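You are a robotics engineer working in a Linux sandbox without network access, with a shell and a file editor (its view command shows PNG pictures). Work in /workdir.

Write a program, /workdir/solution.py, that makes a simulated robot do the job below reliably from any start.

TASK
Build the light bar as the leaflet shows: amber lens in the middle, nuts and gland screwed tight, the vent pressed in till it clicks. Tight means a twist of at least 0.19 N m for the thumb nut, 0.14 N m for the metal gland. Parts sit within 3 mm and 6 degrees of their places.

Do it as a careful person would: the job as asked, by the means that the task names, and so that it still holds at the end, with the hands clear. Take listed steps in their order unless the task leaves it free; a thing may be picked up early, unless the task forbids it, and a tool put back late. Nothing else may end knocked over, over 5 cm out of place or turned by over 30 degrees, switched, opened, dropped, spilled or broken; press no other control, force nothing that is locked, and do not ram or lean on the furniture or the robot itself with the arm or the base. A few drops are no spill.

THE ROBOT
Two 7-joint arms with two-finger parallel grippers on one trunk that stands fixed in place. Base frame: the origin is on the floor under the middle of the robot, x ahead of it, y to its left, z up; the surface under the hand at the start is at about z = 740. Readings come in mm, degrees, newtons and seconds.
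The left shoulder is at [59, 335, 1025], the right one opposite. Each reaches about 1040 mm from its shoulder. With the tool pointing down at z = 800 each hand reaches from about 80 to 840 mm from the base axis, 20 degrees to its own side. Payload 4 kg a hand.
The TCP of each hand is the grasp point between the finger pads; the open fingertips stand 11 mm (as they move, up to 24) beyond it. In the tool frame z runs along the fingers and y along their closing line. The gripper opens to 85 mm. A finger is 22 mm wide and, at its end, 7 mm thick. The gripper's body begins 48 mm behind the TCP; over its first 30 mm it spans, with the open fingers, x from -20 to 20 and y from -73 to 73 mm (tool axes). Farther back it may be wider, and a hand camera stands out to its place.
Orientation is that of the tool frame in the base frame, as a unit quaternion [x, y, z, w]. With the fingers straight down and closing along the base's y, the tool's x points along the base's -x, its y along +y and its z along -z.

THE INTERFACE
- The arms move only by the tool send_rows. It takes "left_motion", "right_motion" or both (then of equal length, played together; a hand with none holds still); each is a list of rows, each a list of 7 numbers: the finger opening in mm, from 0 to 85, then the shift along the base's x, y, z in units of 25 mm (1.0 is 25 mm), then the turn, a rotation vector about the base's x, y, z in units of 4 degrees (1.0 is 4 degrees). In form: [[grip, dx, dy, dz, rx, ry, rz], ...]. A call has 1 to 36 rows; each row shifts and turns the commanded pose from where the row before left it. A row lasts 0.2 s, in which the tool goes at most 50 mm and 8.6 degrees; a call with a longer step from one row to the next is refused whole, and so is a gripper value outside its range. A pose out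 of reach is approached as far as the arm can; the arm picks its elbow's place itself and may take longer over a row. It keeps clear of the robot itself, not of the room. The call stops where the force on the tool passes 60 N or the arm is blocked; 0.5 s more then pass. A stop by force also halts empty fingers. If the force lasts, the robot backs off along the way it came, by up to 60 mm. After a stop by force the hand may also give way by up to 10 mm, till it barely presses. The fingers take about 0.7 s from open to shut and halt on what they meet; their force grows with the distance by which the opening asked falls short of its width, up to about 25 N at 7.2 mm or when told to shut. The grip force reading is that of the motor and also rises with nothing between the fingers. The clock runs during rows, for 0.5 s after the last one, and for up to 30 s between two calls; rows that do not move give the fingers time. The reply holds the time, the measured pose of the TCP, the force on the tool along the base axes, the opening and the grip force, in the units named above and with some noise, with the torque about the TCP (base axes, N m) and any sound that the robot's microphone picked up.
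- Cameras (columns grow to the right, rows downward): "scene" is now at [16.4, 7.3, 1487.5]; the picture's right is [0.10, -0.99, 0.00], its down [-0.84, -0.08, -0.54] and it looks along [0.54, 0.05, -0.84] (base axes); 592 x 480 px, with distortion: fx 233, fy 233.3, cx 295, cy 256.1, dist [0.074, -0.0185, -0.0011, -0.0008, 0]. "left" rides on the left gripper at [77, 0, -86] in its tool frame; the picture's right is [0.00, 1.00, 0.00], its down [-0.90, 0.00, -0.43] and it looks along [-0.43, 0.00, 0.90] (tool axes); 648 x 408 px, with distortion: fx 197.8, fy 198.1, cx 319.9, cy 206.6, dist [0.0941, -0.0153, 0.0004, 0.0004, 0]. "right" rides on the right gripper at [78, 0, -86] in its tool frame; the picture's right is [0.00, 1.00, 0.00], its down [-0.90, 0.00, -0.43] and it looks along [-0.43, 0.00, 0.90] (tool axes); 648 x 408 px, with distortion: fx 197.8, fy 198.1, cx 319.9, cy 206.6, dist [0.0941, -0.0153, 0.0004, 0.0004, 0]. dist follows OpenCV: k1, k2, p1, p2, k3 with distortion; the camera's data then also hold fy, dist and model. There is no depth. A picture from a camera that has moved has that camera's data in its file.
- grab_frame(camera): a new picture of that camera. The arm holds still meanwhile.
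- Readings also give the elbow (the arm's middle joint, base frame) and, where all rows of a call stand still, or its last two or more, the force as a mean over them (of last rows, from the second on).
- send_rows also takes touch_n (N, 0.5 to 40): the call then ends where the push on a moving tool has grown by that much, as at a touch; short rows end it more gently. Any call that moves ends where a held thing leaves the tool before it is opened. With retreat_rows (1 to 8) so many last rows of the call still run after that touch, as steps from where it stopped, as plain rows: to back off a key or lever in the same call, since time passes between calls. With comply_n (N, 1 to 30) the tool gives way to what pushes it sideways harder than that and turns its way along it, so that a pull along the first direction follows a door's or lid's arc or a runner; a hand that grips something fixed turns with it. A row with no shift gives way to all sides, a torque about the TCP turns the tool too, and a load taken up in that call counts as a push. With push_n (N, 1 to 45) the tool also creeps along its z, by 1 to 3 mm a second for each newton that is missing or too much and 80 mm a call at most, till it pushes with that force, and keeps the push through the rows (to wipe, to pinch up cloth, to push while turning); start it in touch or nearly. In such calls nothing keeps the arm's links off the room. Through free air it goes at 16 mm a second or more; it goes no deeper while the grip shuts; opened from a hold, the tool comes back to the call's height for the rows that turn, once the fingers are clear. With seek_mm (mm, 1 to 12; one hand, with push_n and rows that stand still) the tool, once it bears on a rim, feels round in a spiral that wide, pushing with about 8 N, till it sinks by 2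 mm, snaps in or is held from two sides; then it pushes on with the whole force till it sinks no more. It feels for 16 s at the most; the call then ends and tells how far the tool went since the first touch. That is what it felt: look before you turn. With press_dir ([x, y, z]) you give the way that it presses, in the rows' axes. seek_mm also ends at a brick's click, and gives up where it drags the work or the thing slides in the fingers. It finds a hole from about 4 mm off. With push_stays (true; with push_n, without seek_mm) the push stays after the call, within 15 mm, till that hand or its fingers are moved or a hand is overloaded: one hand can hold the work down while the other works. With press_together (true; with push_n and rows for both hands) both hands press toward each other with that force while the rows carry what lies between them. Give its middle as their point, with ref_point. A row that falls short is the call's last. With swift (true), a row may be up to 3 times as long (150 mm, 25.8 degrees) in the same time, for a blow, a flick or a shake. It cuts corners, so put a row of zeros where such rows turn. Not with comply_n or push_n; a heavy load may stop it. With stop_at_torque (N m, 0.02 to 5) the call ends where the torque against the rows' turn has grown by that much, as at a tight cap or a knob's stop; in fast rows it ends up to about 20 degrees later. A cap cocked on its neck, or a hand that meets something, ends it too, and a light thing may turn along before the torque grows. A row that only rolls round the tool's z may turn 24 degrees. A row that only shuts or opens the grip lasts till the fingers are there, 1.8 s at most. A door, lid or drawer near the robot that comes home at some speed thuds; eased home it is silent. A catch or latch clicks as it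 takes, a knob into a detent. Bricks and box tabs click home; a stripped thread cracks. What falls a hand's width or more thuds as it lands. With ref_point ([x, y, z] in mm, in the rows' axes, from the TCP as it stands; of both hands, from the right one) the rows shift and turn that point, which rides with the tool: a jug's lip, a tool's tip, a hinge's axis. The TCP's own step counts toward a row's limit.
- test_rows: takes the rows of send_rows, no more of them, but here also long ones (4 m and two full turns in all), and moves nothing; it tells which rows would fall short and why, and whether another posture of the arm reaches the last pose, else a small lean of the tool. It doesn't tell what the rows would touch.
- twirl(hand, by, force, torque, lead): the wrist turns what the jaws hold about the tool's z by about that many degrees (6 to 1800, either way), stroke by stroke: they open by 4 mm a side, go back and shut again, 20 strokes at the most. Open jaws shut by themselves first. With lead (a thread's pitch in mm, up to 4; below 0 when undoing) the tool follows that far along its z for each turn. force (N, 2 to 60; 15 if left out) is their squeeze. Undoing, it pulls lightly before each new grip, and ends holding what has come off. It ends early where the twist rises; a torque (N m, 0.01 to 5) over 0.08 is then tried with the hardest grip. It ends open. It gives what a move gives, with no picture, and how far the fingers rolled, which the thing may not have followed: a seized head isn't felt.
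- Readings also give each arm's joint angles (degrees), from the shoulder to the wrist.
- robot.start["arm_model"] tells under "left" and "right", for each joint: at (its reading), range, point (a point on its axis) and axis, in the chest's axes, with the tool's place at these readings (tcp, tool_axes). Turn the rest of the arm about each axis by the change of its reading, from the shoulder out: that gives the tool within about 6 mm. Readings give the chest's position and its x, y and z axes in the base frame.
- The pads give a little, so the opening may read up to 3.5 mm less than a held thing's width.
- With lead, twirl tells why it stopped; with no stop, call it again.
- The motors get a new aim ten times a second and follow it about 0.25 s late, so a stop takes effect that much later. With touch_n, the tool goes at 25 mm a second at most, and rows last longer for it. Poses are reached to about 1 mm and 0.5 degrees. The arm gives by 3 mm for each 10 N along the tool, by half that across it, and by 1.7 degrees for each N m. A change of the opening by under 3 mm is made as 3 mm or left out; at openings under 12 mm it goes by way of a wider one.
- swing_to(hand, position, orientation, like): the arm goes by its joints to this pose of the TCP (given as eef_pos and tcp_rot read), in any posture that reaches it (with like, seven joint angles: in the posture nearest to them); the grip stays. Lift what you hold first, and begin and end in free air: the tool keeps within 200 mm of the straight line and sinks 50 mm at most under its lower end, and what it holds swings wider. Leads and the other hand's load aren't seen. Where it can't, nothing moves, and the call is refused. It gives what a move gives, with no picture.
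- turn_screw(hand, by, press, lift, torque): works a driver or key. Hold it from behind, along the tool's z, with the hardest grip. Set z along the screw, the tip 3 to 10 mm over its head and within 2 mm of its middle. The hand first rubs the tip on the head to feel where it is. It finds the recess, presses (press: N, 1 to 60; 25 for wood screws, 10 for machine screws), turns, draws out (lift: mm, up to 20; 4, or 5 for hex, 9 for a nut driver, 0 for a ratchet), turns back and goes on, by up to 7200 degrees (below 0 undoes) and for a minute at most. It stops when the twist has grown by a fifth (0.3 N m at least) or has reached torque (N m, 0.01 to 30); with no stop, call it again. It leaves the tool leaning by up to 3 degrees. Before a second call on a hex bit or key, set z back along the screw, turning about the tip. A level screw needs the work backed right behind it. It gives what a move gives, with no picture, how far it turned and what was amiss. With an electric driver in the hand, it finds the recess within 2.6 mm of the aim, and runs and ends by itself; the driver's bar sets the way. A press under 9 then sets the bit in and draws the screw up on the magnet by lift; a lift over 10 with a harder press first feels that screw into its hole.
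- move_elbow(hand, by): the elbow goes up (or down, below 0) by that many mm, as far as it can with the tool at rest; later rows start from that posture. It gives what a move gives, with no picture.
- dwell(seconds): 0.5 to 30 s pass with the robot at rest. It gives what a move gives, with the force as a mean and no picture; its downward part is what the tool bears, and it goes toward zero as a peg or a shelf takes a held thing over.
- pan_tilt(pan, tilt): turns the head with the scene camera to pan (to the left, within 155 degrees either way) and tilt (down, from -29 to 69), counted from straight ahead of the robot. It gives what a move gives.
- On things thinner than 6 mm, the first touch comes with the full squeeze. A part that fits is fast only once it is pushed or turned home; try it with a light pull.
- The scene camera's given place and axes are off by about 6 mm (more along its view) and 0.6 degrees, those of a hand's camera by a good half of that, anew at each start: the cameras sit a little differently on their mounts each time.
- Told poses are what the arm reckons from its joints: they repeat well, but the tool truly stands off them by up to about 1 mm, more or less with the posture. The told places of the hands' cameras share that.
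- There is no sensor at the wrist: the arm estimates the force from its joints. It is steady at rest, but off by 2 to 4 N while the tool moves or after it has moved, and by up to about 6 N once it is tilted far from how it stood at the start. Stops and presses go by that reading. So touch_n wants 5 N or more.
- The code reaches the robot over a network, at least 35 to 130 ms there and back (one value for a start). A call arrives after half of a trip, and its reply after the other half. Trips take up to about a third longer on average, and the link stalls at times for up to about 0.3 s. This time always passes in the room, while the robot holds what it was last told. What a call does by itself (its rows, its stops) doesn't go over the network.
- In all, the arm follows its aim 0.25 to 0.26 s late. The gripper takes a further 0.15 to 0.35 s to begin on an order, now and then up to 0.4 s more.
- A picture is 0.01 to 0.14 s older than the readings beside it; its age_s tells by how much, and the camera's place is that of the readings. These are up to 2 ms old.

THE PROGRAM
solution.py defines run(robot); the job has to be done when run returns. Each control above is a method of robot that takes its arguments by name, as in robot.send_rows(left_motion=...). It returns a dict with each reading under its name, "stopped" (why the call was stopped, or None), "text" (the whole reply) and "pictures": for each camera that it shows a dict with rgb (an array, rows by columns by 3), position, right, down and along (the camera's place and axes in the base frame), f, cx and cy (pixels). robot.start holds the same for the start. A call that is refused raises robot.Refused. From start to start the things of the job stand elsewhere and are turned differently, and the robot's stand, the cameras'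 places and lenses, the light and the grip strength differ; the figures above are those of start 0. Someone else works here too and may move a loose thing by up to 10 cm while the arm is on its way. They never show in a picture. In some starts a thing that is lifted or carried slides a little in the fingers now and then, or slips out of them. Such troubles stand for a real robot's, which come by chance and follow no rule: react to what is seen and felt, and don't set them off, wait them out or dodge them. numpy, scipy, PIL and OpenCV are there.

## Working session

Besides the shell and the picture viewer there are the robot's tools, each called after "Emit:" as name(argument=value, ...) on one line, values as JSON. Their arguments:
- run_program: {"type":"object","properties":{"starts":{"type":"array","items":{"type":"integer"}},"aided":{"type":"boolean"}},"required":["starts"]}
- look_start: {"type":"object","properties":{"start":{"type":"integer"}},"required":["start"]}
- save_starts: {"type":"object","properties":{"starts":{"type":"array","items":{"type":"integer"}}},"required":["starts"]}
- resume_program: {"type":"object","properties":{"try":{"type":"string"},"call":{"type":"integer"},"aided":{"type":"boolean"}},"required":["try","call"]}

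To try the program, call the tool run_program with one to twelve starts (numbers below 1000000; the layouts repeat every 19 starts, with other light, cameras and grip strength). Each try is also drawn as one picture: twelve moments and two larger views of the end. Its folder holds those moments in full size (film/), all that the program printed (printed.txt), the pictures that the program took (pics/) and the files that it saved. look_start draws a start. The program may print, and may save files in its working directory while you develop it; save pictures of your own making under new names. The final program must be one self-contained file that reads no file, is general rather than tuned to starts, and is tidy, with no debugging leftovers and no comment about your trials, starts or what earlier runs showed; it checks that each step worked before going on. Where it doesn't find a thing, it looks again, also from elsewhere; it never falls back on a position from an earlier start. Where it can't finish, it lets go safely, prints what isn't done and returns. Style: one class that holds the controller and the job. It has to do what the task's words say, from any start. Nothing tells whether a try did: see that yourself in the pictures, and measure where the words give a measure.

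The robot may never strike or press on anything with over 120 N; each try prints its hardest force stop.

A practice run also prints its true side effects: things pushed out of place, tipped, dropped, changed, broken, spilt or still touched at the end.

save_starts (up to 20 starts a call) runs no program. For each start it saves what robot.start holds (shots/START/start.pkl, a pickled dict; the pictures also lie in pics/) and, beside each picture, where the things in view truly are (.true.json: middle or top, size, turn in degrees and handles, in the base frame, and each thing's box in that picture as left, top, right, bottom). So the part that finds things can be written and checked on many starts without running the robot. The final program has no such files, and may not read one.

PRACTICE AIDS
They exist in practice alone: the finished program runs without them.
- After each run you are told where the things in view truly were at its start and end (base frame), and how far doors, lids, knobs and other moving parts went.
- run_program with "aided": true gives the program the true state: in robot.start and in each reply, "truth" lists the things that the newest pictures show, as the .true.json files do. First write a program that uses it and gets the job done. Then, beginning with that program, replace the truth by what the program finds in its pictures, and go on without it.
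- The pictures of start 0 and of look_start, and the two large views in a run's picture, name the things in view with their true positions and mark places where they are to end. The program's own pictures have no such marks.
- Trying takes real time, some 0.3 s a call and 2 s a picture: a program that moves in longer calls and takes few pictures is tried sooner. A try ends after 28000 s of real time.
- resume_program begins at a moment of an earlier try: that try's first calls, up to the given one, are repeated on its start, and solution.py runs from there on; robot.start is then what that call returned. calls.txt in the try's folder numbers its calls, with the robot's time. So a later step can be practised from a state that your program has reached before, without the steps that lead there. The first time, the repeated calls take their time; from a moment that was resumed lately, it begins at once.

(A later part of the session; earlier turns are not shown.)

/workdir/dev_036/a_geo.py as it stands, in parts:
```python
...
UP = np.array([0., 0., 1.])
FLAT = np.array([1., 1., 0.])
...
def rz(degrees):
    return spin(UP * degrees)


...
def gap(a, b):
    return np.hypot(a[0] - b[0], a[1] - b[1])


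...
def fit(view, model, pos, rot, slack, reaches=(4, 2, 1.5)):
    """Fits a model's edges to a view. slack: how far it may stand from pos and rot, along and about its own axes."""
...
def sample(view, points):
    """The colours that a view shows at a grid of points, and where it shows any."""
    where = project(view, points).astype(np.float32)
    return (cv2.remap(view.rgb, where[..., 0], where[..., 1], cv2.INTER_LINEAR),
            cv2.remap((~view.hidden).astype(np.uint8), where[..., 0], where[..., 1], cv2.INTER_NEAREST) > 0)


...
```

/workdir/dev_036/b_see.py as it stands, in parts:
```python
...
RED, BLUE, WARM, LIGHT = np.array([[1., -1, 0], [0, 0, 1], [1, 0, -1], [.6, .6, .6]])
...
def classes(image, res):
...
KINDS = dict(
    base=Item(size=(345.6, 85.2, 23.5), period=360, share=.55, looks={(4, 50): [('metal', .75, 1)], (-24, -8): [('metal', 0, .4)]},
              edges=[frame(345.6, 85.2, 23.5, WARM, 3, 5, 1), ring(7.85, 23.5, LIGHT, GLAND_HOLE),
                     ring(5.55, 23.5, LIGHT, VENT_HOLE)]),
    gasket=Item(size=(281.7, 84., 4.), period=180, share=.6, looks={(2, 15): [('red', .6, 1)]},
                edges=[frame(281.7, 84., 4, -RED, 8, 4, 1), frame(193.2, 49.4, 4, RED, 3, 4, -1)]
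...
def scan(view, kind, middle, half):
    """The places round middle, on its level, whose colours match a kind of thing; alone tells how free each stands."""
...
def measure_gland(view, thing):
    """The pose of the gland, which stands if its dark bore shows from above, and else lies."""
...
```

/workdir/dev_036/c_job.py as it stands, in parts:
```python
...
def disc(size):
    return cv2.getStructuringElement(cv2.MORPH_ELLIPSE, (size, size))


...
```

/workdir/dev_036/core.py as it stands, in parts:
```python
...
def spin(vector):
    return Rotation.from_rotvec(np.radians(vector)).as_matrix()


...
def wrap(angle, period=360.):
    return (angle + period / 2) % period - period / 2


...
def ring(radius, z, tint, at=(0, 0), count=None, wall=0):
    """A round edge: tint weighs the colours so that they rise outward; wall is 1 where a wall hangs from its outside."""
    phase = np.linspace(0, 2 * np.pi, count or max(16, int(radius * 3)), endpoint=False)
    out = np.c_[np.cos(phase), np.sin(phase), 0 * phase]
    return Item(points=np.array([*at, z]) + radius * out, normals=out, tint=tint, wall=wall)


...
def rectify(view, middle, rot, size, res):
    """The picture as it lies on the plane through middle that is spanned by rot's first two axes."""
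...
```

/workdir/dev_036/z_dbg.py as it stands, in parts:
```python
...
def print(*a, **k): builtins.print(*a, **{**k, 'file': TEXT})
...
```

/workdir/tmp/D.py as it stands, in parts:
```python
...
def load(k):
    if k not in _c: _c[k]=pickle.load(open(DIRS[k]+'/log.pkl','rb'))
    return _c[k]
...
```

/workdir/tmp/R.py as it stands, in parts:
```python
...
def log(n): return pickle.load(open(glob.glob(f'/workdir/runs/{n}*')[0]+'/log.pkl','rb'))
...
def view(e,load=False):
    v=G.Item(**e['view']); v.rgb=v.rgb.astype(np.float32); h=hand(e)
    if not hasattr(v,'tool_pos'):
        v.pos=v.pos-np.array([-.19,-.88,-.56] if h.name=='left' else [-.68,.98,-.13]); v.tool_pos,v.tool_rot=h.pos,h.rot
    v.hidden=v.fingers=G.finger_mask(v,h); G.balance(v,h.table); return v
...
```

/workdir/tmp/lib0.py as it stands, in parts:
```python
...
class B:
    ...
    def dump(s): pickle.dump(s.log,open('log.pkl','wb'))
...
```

View /workdir/tmp/a.png

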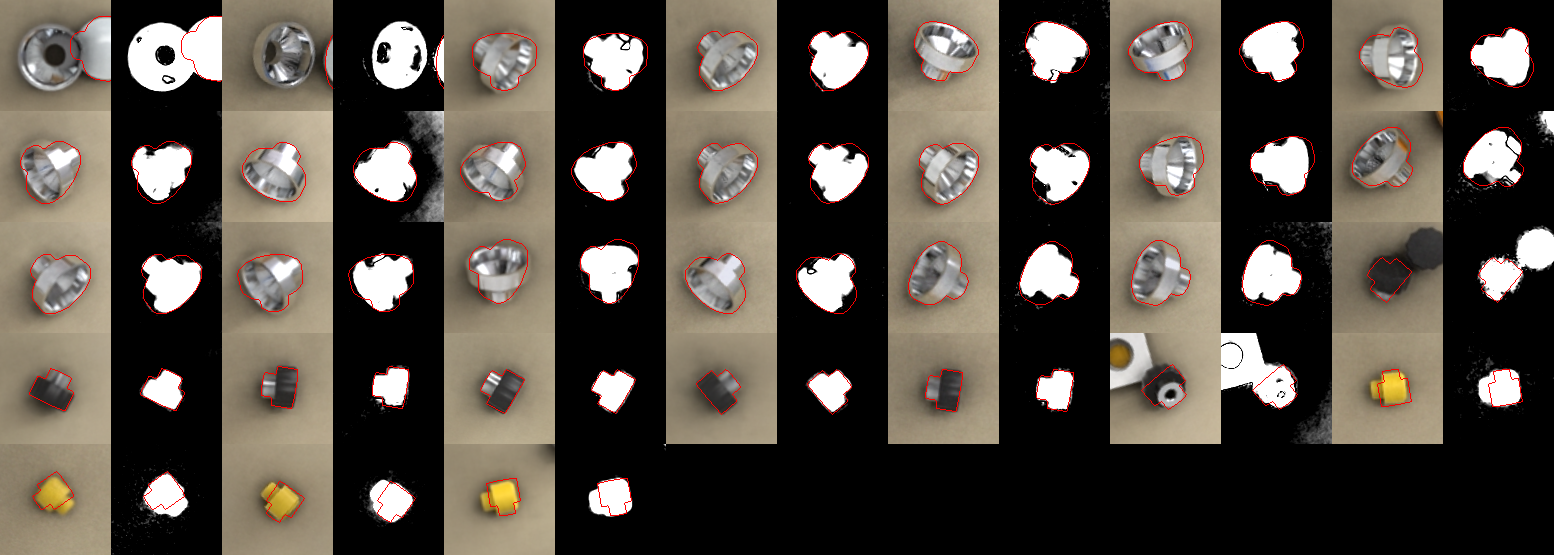

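```bash
cd /workdir/tmp; cat > t43.py <<'E'
from R import *
import time,sys
globals().update({k:v for k,v in vars(G).items() if not k.startswith('__') and k not in('view','hand','log')})
SH=dict(cup=({59:18.3,0:20.8},[(8.,-20.8,-8),(19,-4.8,4)]),nut=({90:12,0:12.9,180:5.9},[(7,-12.9,-5.9),(12,-5.9,5.9)]),vent=({90:9,0:13.25,180:6.75},[(5,-13.25,-6.75),(9,-6.75,6.75)]))
def grain(image,eps=.003):
    down, right = np.gradient(ndimage.gaussian_filter(np.log(image + 25), (1, 1, 0)), axis=(0, 1))
    change = np.sum((down + 1j * right) ** 2, 2)
    return change / (abs(change) + eps)
def mf(v,kind,middle,tilt,SH=SH):
    lifts,cyl=SH[kind]; lift=lifts[tilt]
    centre=middle+UP*lift
    image,valid,points=rectify(v,centre,(45,45),.6)
    seen=grain(image)
    poses=[]
    for yaw in np.arange(0,360 if tilt%180 else 1,5.):
        rot=rz(yaw)@spin([0,tilt,0])
        shape=np.zeros((91,91,1),np.uint8)
        away=rot[:,2]@(v.pos-centre)<0
        bodies=[(r,ends) for r,*e in cyl[::-1 if away else 1] for ends in (e,[e[0] if away else e[1]])]
        for shade,(r,ends) in zip((60,150,255,80) if 1 else 0,bodies):
            p=centre+np.vstack([ring(r,z,None).points for z in ends])@rot.T
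            p=v.pos+(p-v.pos)*(centre[2]-v.pos[2])/(p[:,2:]-v.pos[2])
            cv2.fillConvexPoly(shape,cv2.convexHull(np.int32(((p-centre)[:,1::-1]/.6+45)*16)),shade,cv2.LINE_AA,4)
        model=grain(np.float32(shape),.03)
        score=sum(cv2.filter2D(part(seen),-1,part(model)) for part in (np.real,np.imag))/abs(model).sum()
        score[np.linalg.norm(points-centre,axis=2)>18]=0
        peak=np.unravel_index(score.argmax(),score.shape)
        poses.append(Item(pos=points[peak]-UP*lift,yaw=yaw,share=score[peak],shape=abs(model),peak=peak,image=image,body=abs(seen)))
    return max(poses,key=lambda p:p.share),poses
if __name__=='__main__':
  E=pickle.load(open('drops.pkl','rb')); ims=[]; up={}
  for e in sorted(E,key=lambda e:(e['dropped'][0],e['dropped'][1]['tilt'])):
    k,t=e['dropped']
    if k not in SH: continue
    v=view(e); m=np.array([*t['centre'][:2],e['hand']['table']]); T=list(SH[k][0])
    t0=time.time(); b,P=mf(v,k,m,T[0]); dt=time.time()-t0
    opp=max(p.share for p in P if abs(wrap(p.yaw-b.yaw))>60)
    row=[b.share,opp]+[mf(v,k,m,x)[0].share for x in T[1:]]
    off=(m-b.pos)@rz(b.yaw)
    up.setdefault((k,t['tilt']),[]).append(row+list(off[:2]))
    if t['tilt'] in(0,180): continue
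    im=np.clip(b.image,0,255).astype(np.uint8); ov=im.copy()
    y,x=np.nonzero(b.shape>.45); ov[np.clip(y+b.peak[0]-45,0,150),np.clip(x+b.peak[1]-45,0,150)]=(255,0,0)
    ims.append(np.hstack([im[20:-20,20:-20],ov[20:-20,20:-20]])[:,:,::-1])
  for k,r in up.items():
    r=np.array(r); print(k,len(r),'side,opp,up,(down),off min',r.min(0),'max',r.max(0),'margin',(r[:,0]-r[:,1]).min().round(2))
  print(dt); n=7
  while len(ims)%n: ims.append(0*ims[0])
  cv2.imwrite('a.png',np.vstack([np.hstack(ims[j:j+n]) for j in range(0,len(ims),n)]))
E
python3 t43.py
```

```text
('cup', 0) 9 side,opp,up,(down),off min [ 0.35  0.34  0.49 -1.8  -2.61] max [0.44 0.44 0.62 0.62 1.2 ] margin 0.0
('cup', 7) 1 side,opp,up,(down),off min [0.5  0.42 0.6  0.85 1.47] max [0.5  0.42 0.6  0.85 1.47] margin 0.08
('cup', 37) 1 side,opp,up,(down),off min [ 0.46  0.37  0.45 -7.79 -0.76] max [ 0.46  0.37  0.45 -7.79 -0.76] margin 0.09
('cup', 59) 18 side,opp,up,(down),off min [ 0.24  0.24  0.23 -8.93 -5.04] max [ 0.42  0.36  0.38 12.65  5.65] margin 0.01
('nut', 0) 22 side,opp,up,(down),off min [ 0.3   0.28  0.71  0.54 -2.9  -1.72] max [0.34 0.33 0.8  0.66 3.   1.38] margin 0.0
('nut', 55) 1 side,opp,up,(down),off min [ 0.32  0.31  0.53  0.45 -4.55  1.63] max [ 0.32  0.31  0.53  0.45 -4.55  1.63] margin 0.0
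('nut', 90) 5 side,opp,up,(down),off min [ 0.47  0.4   0.45  0.31 -4.29 -1.56] max [ 0.57  0.49  0.54  0.41 -3.5   0.83] margin 0.04
('nut', 148) 1 side,opp,up,(down),off min [ 0.34  0.33  0.64  0.57 -4.59  3.72] max [ 0.34  0.33  0.64  0.57 -4.59  3.72] margin 0.01
('nut', 180) 9 side,opp,up,(down),off min [ 0.38  0.36  0.71  0.79 -3.06 -0.76] max [0.43 0.41 0.78 0.85 0.25 1.29] margin 0.0
('vent', 0) 7 side,opp,up,(down),off min [ 0.43  0.38  0.76  0.69 -0.99 -1.62] max [0.46 0.43 0.79 0.71 1.13 1.52] margin 0.01
('vent', 90) 4 side,opp,up,(down),off min [ 0.59  0.36  0.52  0.39 -4.76 -0.86] max [ 0.65  0.48  0.57  0.47 -3.21  1.27] margin 0.14
0.5530939102172852
```

View /workdir/tmp/a.png

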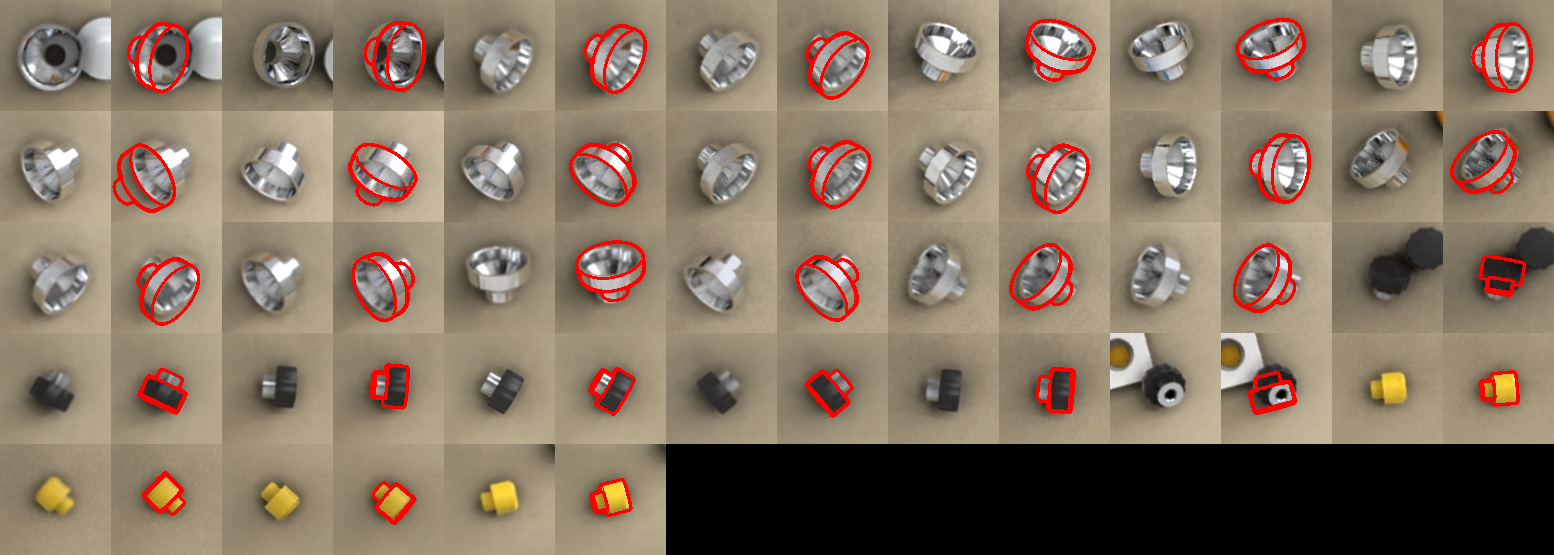

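```bash
cd /workdir/tmp; nproc; cat > t44.py <<'E'
from R import *
import time,sys
from multiprocessing import Pool
cv2.setNumThreads(1)
globals().update({k:v for k,v in vars(G).items() if not k.startswith('__') and k not in('view','hand','log')})
def grain(image,eps=.003):
    down, right = np.gradient(ndimage.gaussian_filter(np.log(image + 25), (1, 1, 0)), axis=(0, 1))
    change = np.sum((down + 1j * right) ** 2, 2)
    return change / (abs(change) + eps)
def mf(v,kind,middle,tilt,lift,cyl,W=.5,eps=.006,yaws=None):
    centre=middle+UP*lift
    image,valid,points=rectify(v,centre,(45,45),.6)
    seen=grain(image,eps); C=classes(image,.6); body=np.float32(C['yellow'] if kind=='vent' else ~C['table'])
    poses=[]
    for yaw in (np.arange(0,360 if tilt%180 else 1,5.) if yaws is None else yaws):
        rot=rz(yaw)@spin([0,tilt,0])
        shape=np.zeros((101,101),np.uint8)
        away=rot[:,2]@(v.pos-centre)<0
        bodies=[(r,ends) for r,*e in cyl[::-1 if away else 1] for ends in (e,[e[0] if away else e[1]])]
        for shade,(r,ends) in zip((60,150,255,80),bodies):
            p=centre+np.vstack([ring(r,z,None).points for z in ends])@rot.T
            p=v.pos+(p-v.pos)*(centre[2]-v.pos[2])/(p[:,2:]-v.pos[2])
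            cv2.fillConvexPoly(shape,cv2.convexHull(np.int32(((p-centre)[:,1::-1]/.6+50)*16)),shade,cv2.LINE_AA,4)
        model=grain(np.float32(shape)[...,None],.03)
        edge=sum(cv2.filter2D(part(seen),-1,part(model)) for part in (np.real,np.imag))/abs(model).sum()
        ins=np.uint8(shape>30); rim=cv2.dilate(ins,disc(13))-ins
        sil=cv2.filter2D(body,-1,np.float32(ins/ins.sum()-rim/rim.sum()))
        score=edge+W*sil
        score[np.linalg.norm(points-centre,axis=2)>18]=0
        peak=np.unravel_index(score.argmax(),score.shape)
        poses.append(Item(pos=points[peak]-UP*lift,yaw=yaw,share=score[peak],edge=edge[peak],sil=sil[peak],shape=abs(model),peak=peak,image=image))
    return max(poses,key=lambda p:p.share),poses
E=pickle.load(open('drops.pkl','rb'))
def prep(kind,tilt): return [(view(e),np.array([*e['dropped'][1]['centre'][:2],e['hand']['table']])) for e in E if e['dropped'][0]==kind and e['dropped'][1]['tilt']==tilt]
def geo(p,top,R):
    r1,h0,h1=p; c=(h1+top)/2
    return c,[(r1,-c,h0-c),(R,h1-c,top-c)]
if __name__=='__main__':
  for kind,tilt,top,R,p in (('cup',59,24.8,19,[8,12,14]),('nut',90,18.8,12,[7,7,7]),('vent',90,20,9,[5,6.5,6.5])):
    D=prep(kind,tilt)
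    def lift(p):
        c,_=geo(p,top,R); return R if tilt==90 else (c-p[2])*np.cos(np.radians(59))+R*np.sin(np.radians(59))
    first=[mf(v,kind,m,tilt,lift(p),geo(p,top,R)[1])[0] for v,m in D]
    def ev(p): return np.mean([mf(v,kind,m,tilt,lift(p),geo(p,top,R)[1],yaws=f.yaw+np.array([-4,0,4]))[0].share for (v,m),f in zip(D,first)])
    best=ev(p)
    for step in (1.,1.,.5):
        for i in range(3):
            for s in (1,-1):
                while True:
                    q=list(p); q[i]+=s*step
                    if kind!='cup' and i: q[1]=q[2]=q[i]
                    x=ev(q)
                    if x>best+1e-4: p,best=q,x
                    else: break
    print(kind,p,round(best,3),geo(p,top,R),lift(p))
    out=[]
    for v,m in D:
        b,P=mf(v,kind,m,tilt,lift(p),geo(p,top,R)[1]); opp=max(x.share for x in P if abs(wrap(x.yaw-b.yaw))>60)
        out.append([b.share,b.edge,b.sil,b.share-opp,*((m-b.pos)@rz(b.yaw))[:2]])
    print(np.array(out).min(0),np.array(out).max(0))
E
time python3 t44.py
```

```text
2
cup [7.0, 12, 16.0] 0.606 (20.4, [(7.0, -20.4, -8.399999999999999), (19, -4.399999999999999, 4.400000000000002)]) 18.552346242944374
[ 0.55  0.18  0.55  0.   -8.54 -4.6 ] [0.74 0.34 0.82 0.12 0.36 4.54]
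nut [6.0, 7.5, 7.5] 0.88 (13.15, [(6.0, -13.15, -5.65), (12, -5.65, 5.65)]) 12
[ 0.83  0.44  0.7   0.11 -4.32 -0.96] [ 0.94  0.54  0.87  0.33 -4.02  0.83]
vent [4.5, 7.5, 7.5] 0.828 (13.75, [(4.5, -13.75, -6.25), (9, -6.25, 6.25)]) 9
[ 0.74  0.52  0.44  0.22 -4.3  -0.48] [ 0.88  0.58  0.69  0.27 -3.21  1.22]
real	0m43.544s
user	0m43.472s
sys	0m0.248s
```

```bash
cd /workdir/tmp; cat > t45.py <<'E'
from t44 import *
D=prep('cup',59); ims=[]
for v,m in D[:18:2][:8]:
    b,P=mf(v,'cup',m,59,18.5,geo([7,12,16],24.8,19)[1])
    # crop aligned on the truth centre, turned so that the found yaw points right
    x,y=np.mgrid[-28:28:.16,-28:28:.16]
    img,_=sample(v,m+UP*14+np.stack([y,-x,0*x],-1)@rz(b.yaw).T)
    im=np.ascontiguousarray(np.clip(img,0,255).astype(np.uint8)[:,:,::-1])
    rot=rz(b.yaw)@spin([0,59,0])
    for r,z in((19,24.8),(19,14),(8,0)):
        p=m+UP*14+ring(r,z-12.4,None).points@rot.T
        p=v.pos+(p-v.pos)*(m[2]+14-v.pos[2])/(p[:,2:]-v.pos[2]); q=(p-m)@rz(b.yaw)
        for a in q: cv2.circle(im,(int((a[0]+28)/.16),int((28-a[1])/.16)),1,(0,0,255),-1)
    cv2.putText(im,f'{b.share:.2f} {gap(v.pos,m):.0f}',(3,14),0,.5,(0,255,0),1); ims.append(im)
cv2.imwrite('a.png',np.vstack([np.hstack(ims[:4]),np.hstack(ims[4:])]))
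E
python3 t45.py
```

```text
(no output)
```

View /workdir/tmp/a.png

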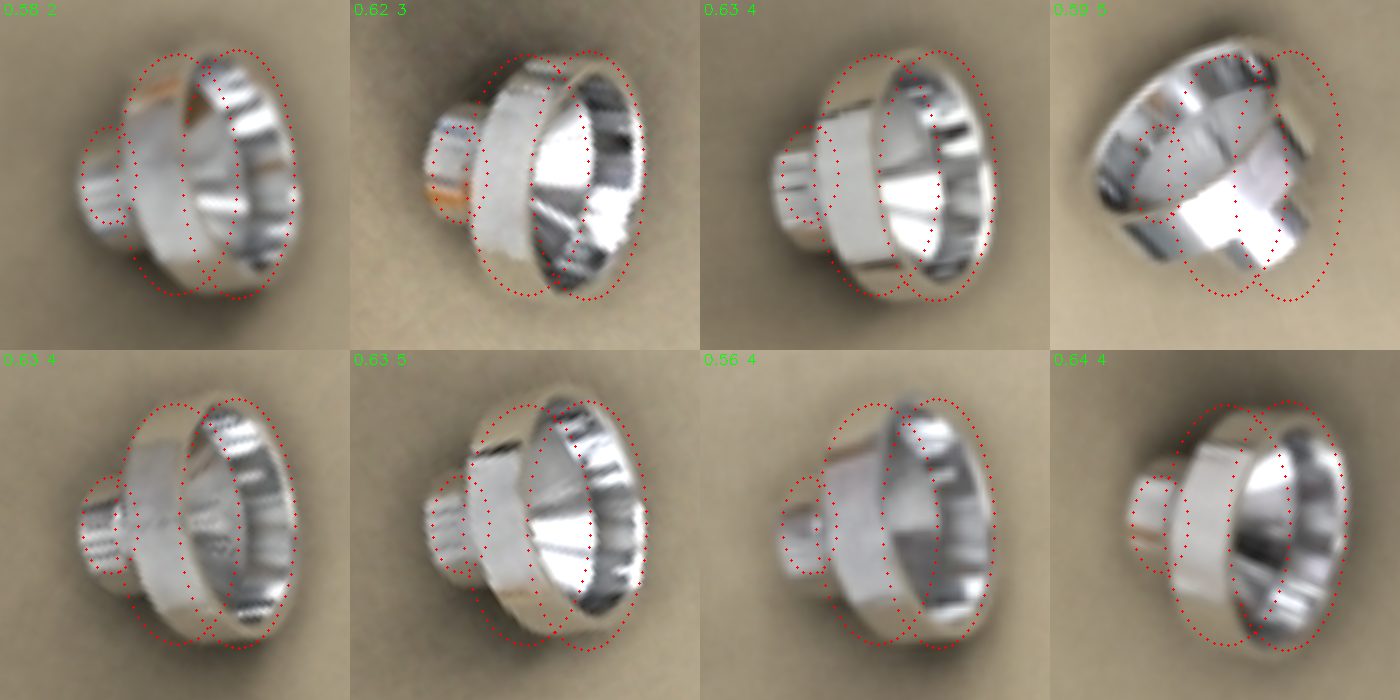

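```bash
cd /workdir/tmp; cat > t46.py <<'E'
from t44 import *
def mf(v,kind,middle,tilt,lift,cyl,W=.5,eps=.006,yaws=None,B=0,sh=(60,150,255,80)):
    centre=middle+UP*lift
    image,valid,points=rectify(v,centre,(45,45),.6)
    seen=grain(image,eps); C=classes(image,.6); body=np.float32(C['yellow'] if kind=='vent' else ~C['table'])
    poses=[]
    for yaw in (np.arange(0,360 if tilt%180 else 1,5.) if yaws is None else yaws):
        rot=rz(yaw)@spin([0,tilt,0])
        shape=np.zeros((101,101),np.uint8)
        for shade,rings in cyl:
            p=centre+np.vstack([ring(r,z,None).points for r,z in rings])@rot.T
            p=v.pos+(p-v.pos)*(centre[2]-v.pos[2])/(p[:,2:]-v.pos[2])
            cv2.fillConvexPoly(shape,cv2.convexHull(np.int32(((p-centre)[:,1::-1]/.6+50)*16)),shade,cv2.LINE_AA,4)
        model=grain(np.float32(shape)[...,None],.03)
        edge=sum(cv2.filter2D(part(seen),-1,part(model)) for part in (np.real,np.imag))/abs(model).sum()
        ins=np.uint8(shape>30); rim=cv2.dilate(ins,disc(13))-ins
        sil=cv2.filter2D(body,-1,np.float32(ins/ins.sum()-rim/rim.sum()))
        score=edge+W*sil
        score[np.linalg.norm(points-centre,axis=2)>18]=0
        peak=np.unravel_index(score.argmax(),score.shape)
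        poses.append(Item(pos=points[peak]-UP*lift,yaw=yaw,share=score[peak],edge=edge[peak],sil=sil[peak],shape=abs(model),peak=peak,image=image))
    return max(poses,key=lambda p:p.share),poses
def cup(p): return [(60,[(p[0],-19.4+p[4]),(p[0],-6)]),(150,[(p[1],p[3]),(p[2],5.4)]),(255,[(p[2],5.4)])]
if __name__=='__main__':
    D=prep('cup',59); p=[5.5,13,17.3,-8,-1]
    for it in range(2):
        res=[mf(v,'cup',m,59,18.5,cup(p)) for v,m in D]
        out=np.array([[b.share,b.edge,b.sil,b.share-max(x.share for x in P if abs(wrap(x.yaw-b.yaw))>60),*((m-b.pos)@rz(b.yaw))[:2]] for b,P in res])
        print(p,out.min(0),out.max(0),np.sort(out[:,3]),[b.yaw for b,_ in res])
        if it: break
        first=[b for b,_ in res]
        def ev(p): return np.mean([mf(v,'cup',m,59,18.5,cup(p),yaws=f.yaw+np.array([-4,0,4]))[0].share for (v,m),f in zip(D,first)])
        best=ev(p)
        for step in (1.,.5):
            for i in range(5):
                for s in (1,-1):
                    while True:
                        q=list(p); q[i]+=s*step; x=ev(q)
                        if x>best+1e-3: p,best=q,x
                        else: break
E
time python3 t46.py
```

```text
Traceback (most recent call last):
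  File "/workdir/tmp/t46.py", line 28, in <module>
    out=np.array([[b.share,b.edge,b.sil,b.share-max(x.share for x in P if abs(wrap(x.yaw-b.yaw))>60),*((m-b.pos)@rz(b.yaw))[:2]] for b,P in res])
                                                                                                        ^
NameError: name 'm' is not defined. Did you mean: 'mf'?

real	0m16.525s
user	0m16.291s
sys	0m0.420s
```

```bash
cd /workdir/tmp; sed -i 's/for b,P in res\])/for (b,P),(v,m) in zip(res,D)])/' t46.py; time python3 t46.py
```

```text
[5.5, 13, 17.3, -8, -1] [ 0.62  0.32  0.58  0.05 -6.79 -1.67] [ 0.84  0.45  0.82  0.13 -4.8   0.85] [0.05 0.07 0.08 0.08 0.09 0.09 0.09 0.09 0.09 0.09 0.1  0.1  0.1  0.11 0.12 0.12 0.13 0.13] [60.0, 45.0, 155.0, 205.0, 90.0, 300.0, 330.0, 320.0, 50.0, 55.0, 85.0, 225.0, 45.0, 305.0, 185.0, 320.0, 240.0, 250.0]
[7.0, 13, 16.3, -8, -2.0] [ 0.66  0.35  0.58  0.12 -7.21 -1.2 ] [ 0.92  0.51  0.89  0.23 -5.4   1.2 ] [0.12 0.13 0.14 0.14 0.14 0.15 0.15 0.17 0.17 0.17 0.17 0.17 0.18 0.18 0.19 0.21 0.23 0.23] [60.0, 45.0, 155.0, 205.0, 90.0, 300.0, 330.0, 320.0, 50.0, 55.0, 90.0, 225.0, 45.0, 305.0, 185.0, 320.0, 240.0, 250.0]
real	0m36.418s
user	0m36.197s
sys	0m0.400s
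```

```bash
cd /workdir/tmp; cat > t47.py <<'E'
from t46 import *
import collections
R_=collections.defaultdict(list); GL=[]
alt={'cupA':[ring(17.,24.8,None),ring(19.,24.8,None)],'cupB':[ring(17.,24.8,LIGHT)],'cupC':[ring(17.,24.8,LIGHT),ring(19.,24.8,-LIGHT)],'cupD':[ring(19.,24.8,None)]}
for f in sorted(glob.glob('/workdir/runs/036_start*/log.pkl')):
    L=pickle.load(open(f,'rb')); prev=None
    for i,e in enumerate(L):
        if e['tag']=='inspect' and e['kind']=='gland': GL.append(e)
        if e['tag']=='place' and not e['hand']['load']:
            k=e['kind']; b=e['base']
            for name,x in (('there',e),('absent',prev)):
                if x is None: continue
                v=view(x); foot=x['base'][0]+rz(x['base'][1])@e['step']
                if np.linalg.norm((v.pos-foot)[:2])>150: continue
                for kk,ed in ([(k,KINDS[k].edges)]+(list(alt.items()) if k=='cup' else [])):
                    R_[kk,name].append(fit(v,ed,foot,rz(x['base'][1]),(2,2,0,0,0,3*bool(KINDS[k].period)),(2,1.5)).share)
            prev=e
for k in sorted(R_): print(k,len(R_[k]),np.percentile(R_[k],[0,10,50,90,100]).round(2))
for f in sorted(glob.glob('/workdir/runs/03[345]_start*/log.pkl')):
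    GL+=[e for e in pickle.load(open(f,'rb')) if e['tag']=='inspect' and e['kind']=='gland']
pickle.dump(GL,open('glands.pkl','wb')); print(len(GL))
E
time python3 t47.py
```

```text
('amber', 'absent') 10 [0.   0.   0.   0.   0.02]
('amber', 'there') 10 [1. 1. 1. 1. 1.]
('cup', 'absent') 34 [0.08 0.13 0.18 0.22 0.25]
('cup', 'there') 34 [0.24 0.28 0.34 0.41 0.42]
('cupA', 'absent') 34 [0.19 0.21 0.26 0.3  0.33]
('cupA', 'there') 34 [0.39 0.44 0.54 0.6  0.64]
('cupB', 'absent') 34 [0.04 0.1  0.2  0.29 0.31]
('cupB', 'there') 34 [0.39 0.43 0.49 0.6  0.69]
('cupC', 'absent') 34 [0.11 0.12 0.19 0.24 0.3 ]
('cupC', 'there') 34 [0.31 0.35 0.42 0.47 0.53]
('cupD', 'absent') 34 [0.18 0.2  0.27 0.35 0.39]
('cupD', 'there') 34 [0.26 0.33 0.52 0.7  0.82]
('driver', 'there') 12 [0.99 0.99 1.   1.   1.  ]
('flood', 'absent') 19 [0.03 0.07 0.12 0.15 0.18]
('flood', 'there') 19 [0.96 1.   1.   1.   1.  ]
('gasket', 'absent') 9 [0.   0.   0.   0.01 0.01]
('gasket', 'there') 9 [0.85 0.85 0.87 0.87 0.88]
('gland', 'absent') 1 [0.2 0.2 0.2 0.2 0.2]
('gland', 'there') 9 [0.2  0.84 1.   1.   1.  ]
('hood', 'absent') 8 [0.29 0.37 0.44 0.5  0.52]
('hood', 'there') 8 [0.68 0.69 0.72 0.73 0.73]
('module', 'absent') 36 [0.16 0.21 0.25 0.29 0.32]
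('module', 'there') 36 [0.88 0.93 0.99 1.   1.  ]
('nut', 'absent') 8 [0.15 0.15 0.2  0.35 0.35]
('nut', 'there') 32 [0.58 0.63 0.75 0.95 0.95]
('vent', 'absent') 7 [0. 0. 0. 0. 0.]
('vent', 'there') 7 [1. 1. 1. 1. 1.]
201
real	0m22.688s
user	0m18.760s
sys	0m2.808s
```

```bash
cd /workdir/tmp; sed -e 's/(\[(k,KINDS\[k\].edges)\].*$/([(k,KINDS[k].edges[1:2] if k=="cup" else KINDS[k].edges[:1])]):/' -e '/^for f in sorted(glob.glob(.\/workdir\/runs\/03\[345/,$d' t47.py > t47b.py; python3 t47b.py | grep -E "cup|driver|gasket|hood|module"; cat > t48.py <<'E'
from t46 import *
GL=pickle.load(open('glands.pkl','rb')); D=[]
for e in GL:
    try: v=view(e)
    except Exception: continue
    m=v.pos*FLAT+UP*e['hand']['table']
    for s in scan(v,'gland',m,40):
        t=measure_gland(v,s)
        if t.kind=='lying' and t.share>.7 and gap(t.pos,v.pos)<22: D.append((v,t))
print(len(D)); pickle.dump(D,open('lying.pkl','wb'))
x,y=np.mgrid[-24:24:.16,-24:24:.16]
ims=[np.clip(sample(v,t.pos+UP*12+np.stack([y,-x,0*x],-1)@rz(t.yaw).T)[0],0,255) for v,t in D]
ims=[np.mean(ims,0)]+ims[::len(ims)//4][:4]
a=np.ascontiguousarray(np.hstack(ims).astype(np.uint8)[:,:,::-1])
for k in range(-20,21,5): cv2.line(a,(int((k+24)/.16),0),(int((k+24)/.16),8),(0,0,255)); cv2.line(a,(0,int((k+24)/.16)),(8,int((k+24)/.16)),(0,0,255))
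cv2.imwrite('a.png',a)
E
python3 t48.py
```

```text
('cup', 'absent') 34 [0.04 0.1  0.2  0.29 0.31]
('cup', 'there') 34 [0.39 0.43 0.49 0.6  0.69]
('driver', 'there') 12 [1. 1. 1. 1. 1.]
('gasket', 'absent') 9 [0. 0. 0. 0. 0.]
('gasket', 'there') 9 [1. 1. 1. 1. 1.]
('hood', 'absent') 8 [0.4  0.5  0.58 0.62 0.64]
('hood', 'there') 8 [0.99 1.   1.   1.   1.  ]
('module', 'absent') 36 [0.   0.   0.   0.08 0.18]
('module', 'there') 36 [1. 1. 1. 1. 1.]
153
```

View /workdir/tmp/a.png

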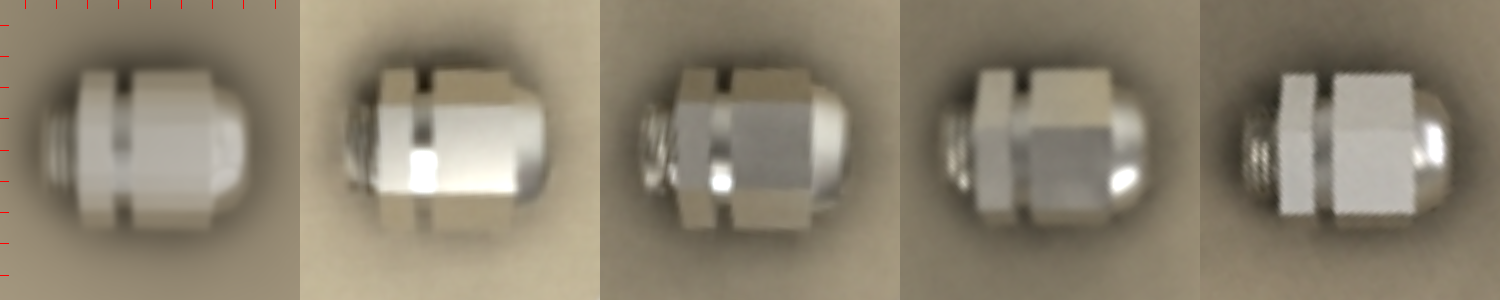

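```bash
cd /workdir/tmp; cat > t49.py <<'E'
from t46 import *
GLAND=[(60,[(7,-16),(7,0)]),(100,[(10,9),(7,15)]),(255,[(12,-10.7),(12,-5.4)]),(255,[(12,-2.8),(12,9.5)])]
if __name__=='__main__':
  D=pickle.load(open('lying.pkl','rb'))[::2]; out=[]
  for v,t in D:
    b,P=mf(v,'gland',t.pos+[3,-2,0],90,12,GLAND)
    out.append([b.share,b.edge,b.sil,b.share-max(x.share for x in P if abs(wrap(x.yaw-b.yaw))>60),*((b.pos-t.pos)@rz(t.yaw))[:2],wrap(b.yaw-t.yaw)])
  print(np.percentile(out,[0,5,50,95,100],axis=0))
E
time python3 t49.py
```

```text
[[   0.39    0.19    0.2     0.     -1.8    -4.19 -112.  ]
 [   0.44    0.22    0.27    0.     -1.2    -3.32  -91.  ]
 [   0.55    0.34    0.47    0.06   -0.03    1.44    0.  ]
 [   0.75    0.46    0.63    0.14    2.02    3.86   91.  ]
 [   0.77    0.53    0.67    0.17    4.52    5.32  177.  ]]
real	0m53.600s
user	0m52.837s
sys	0m0.625s
```

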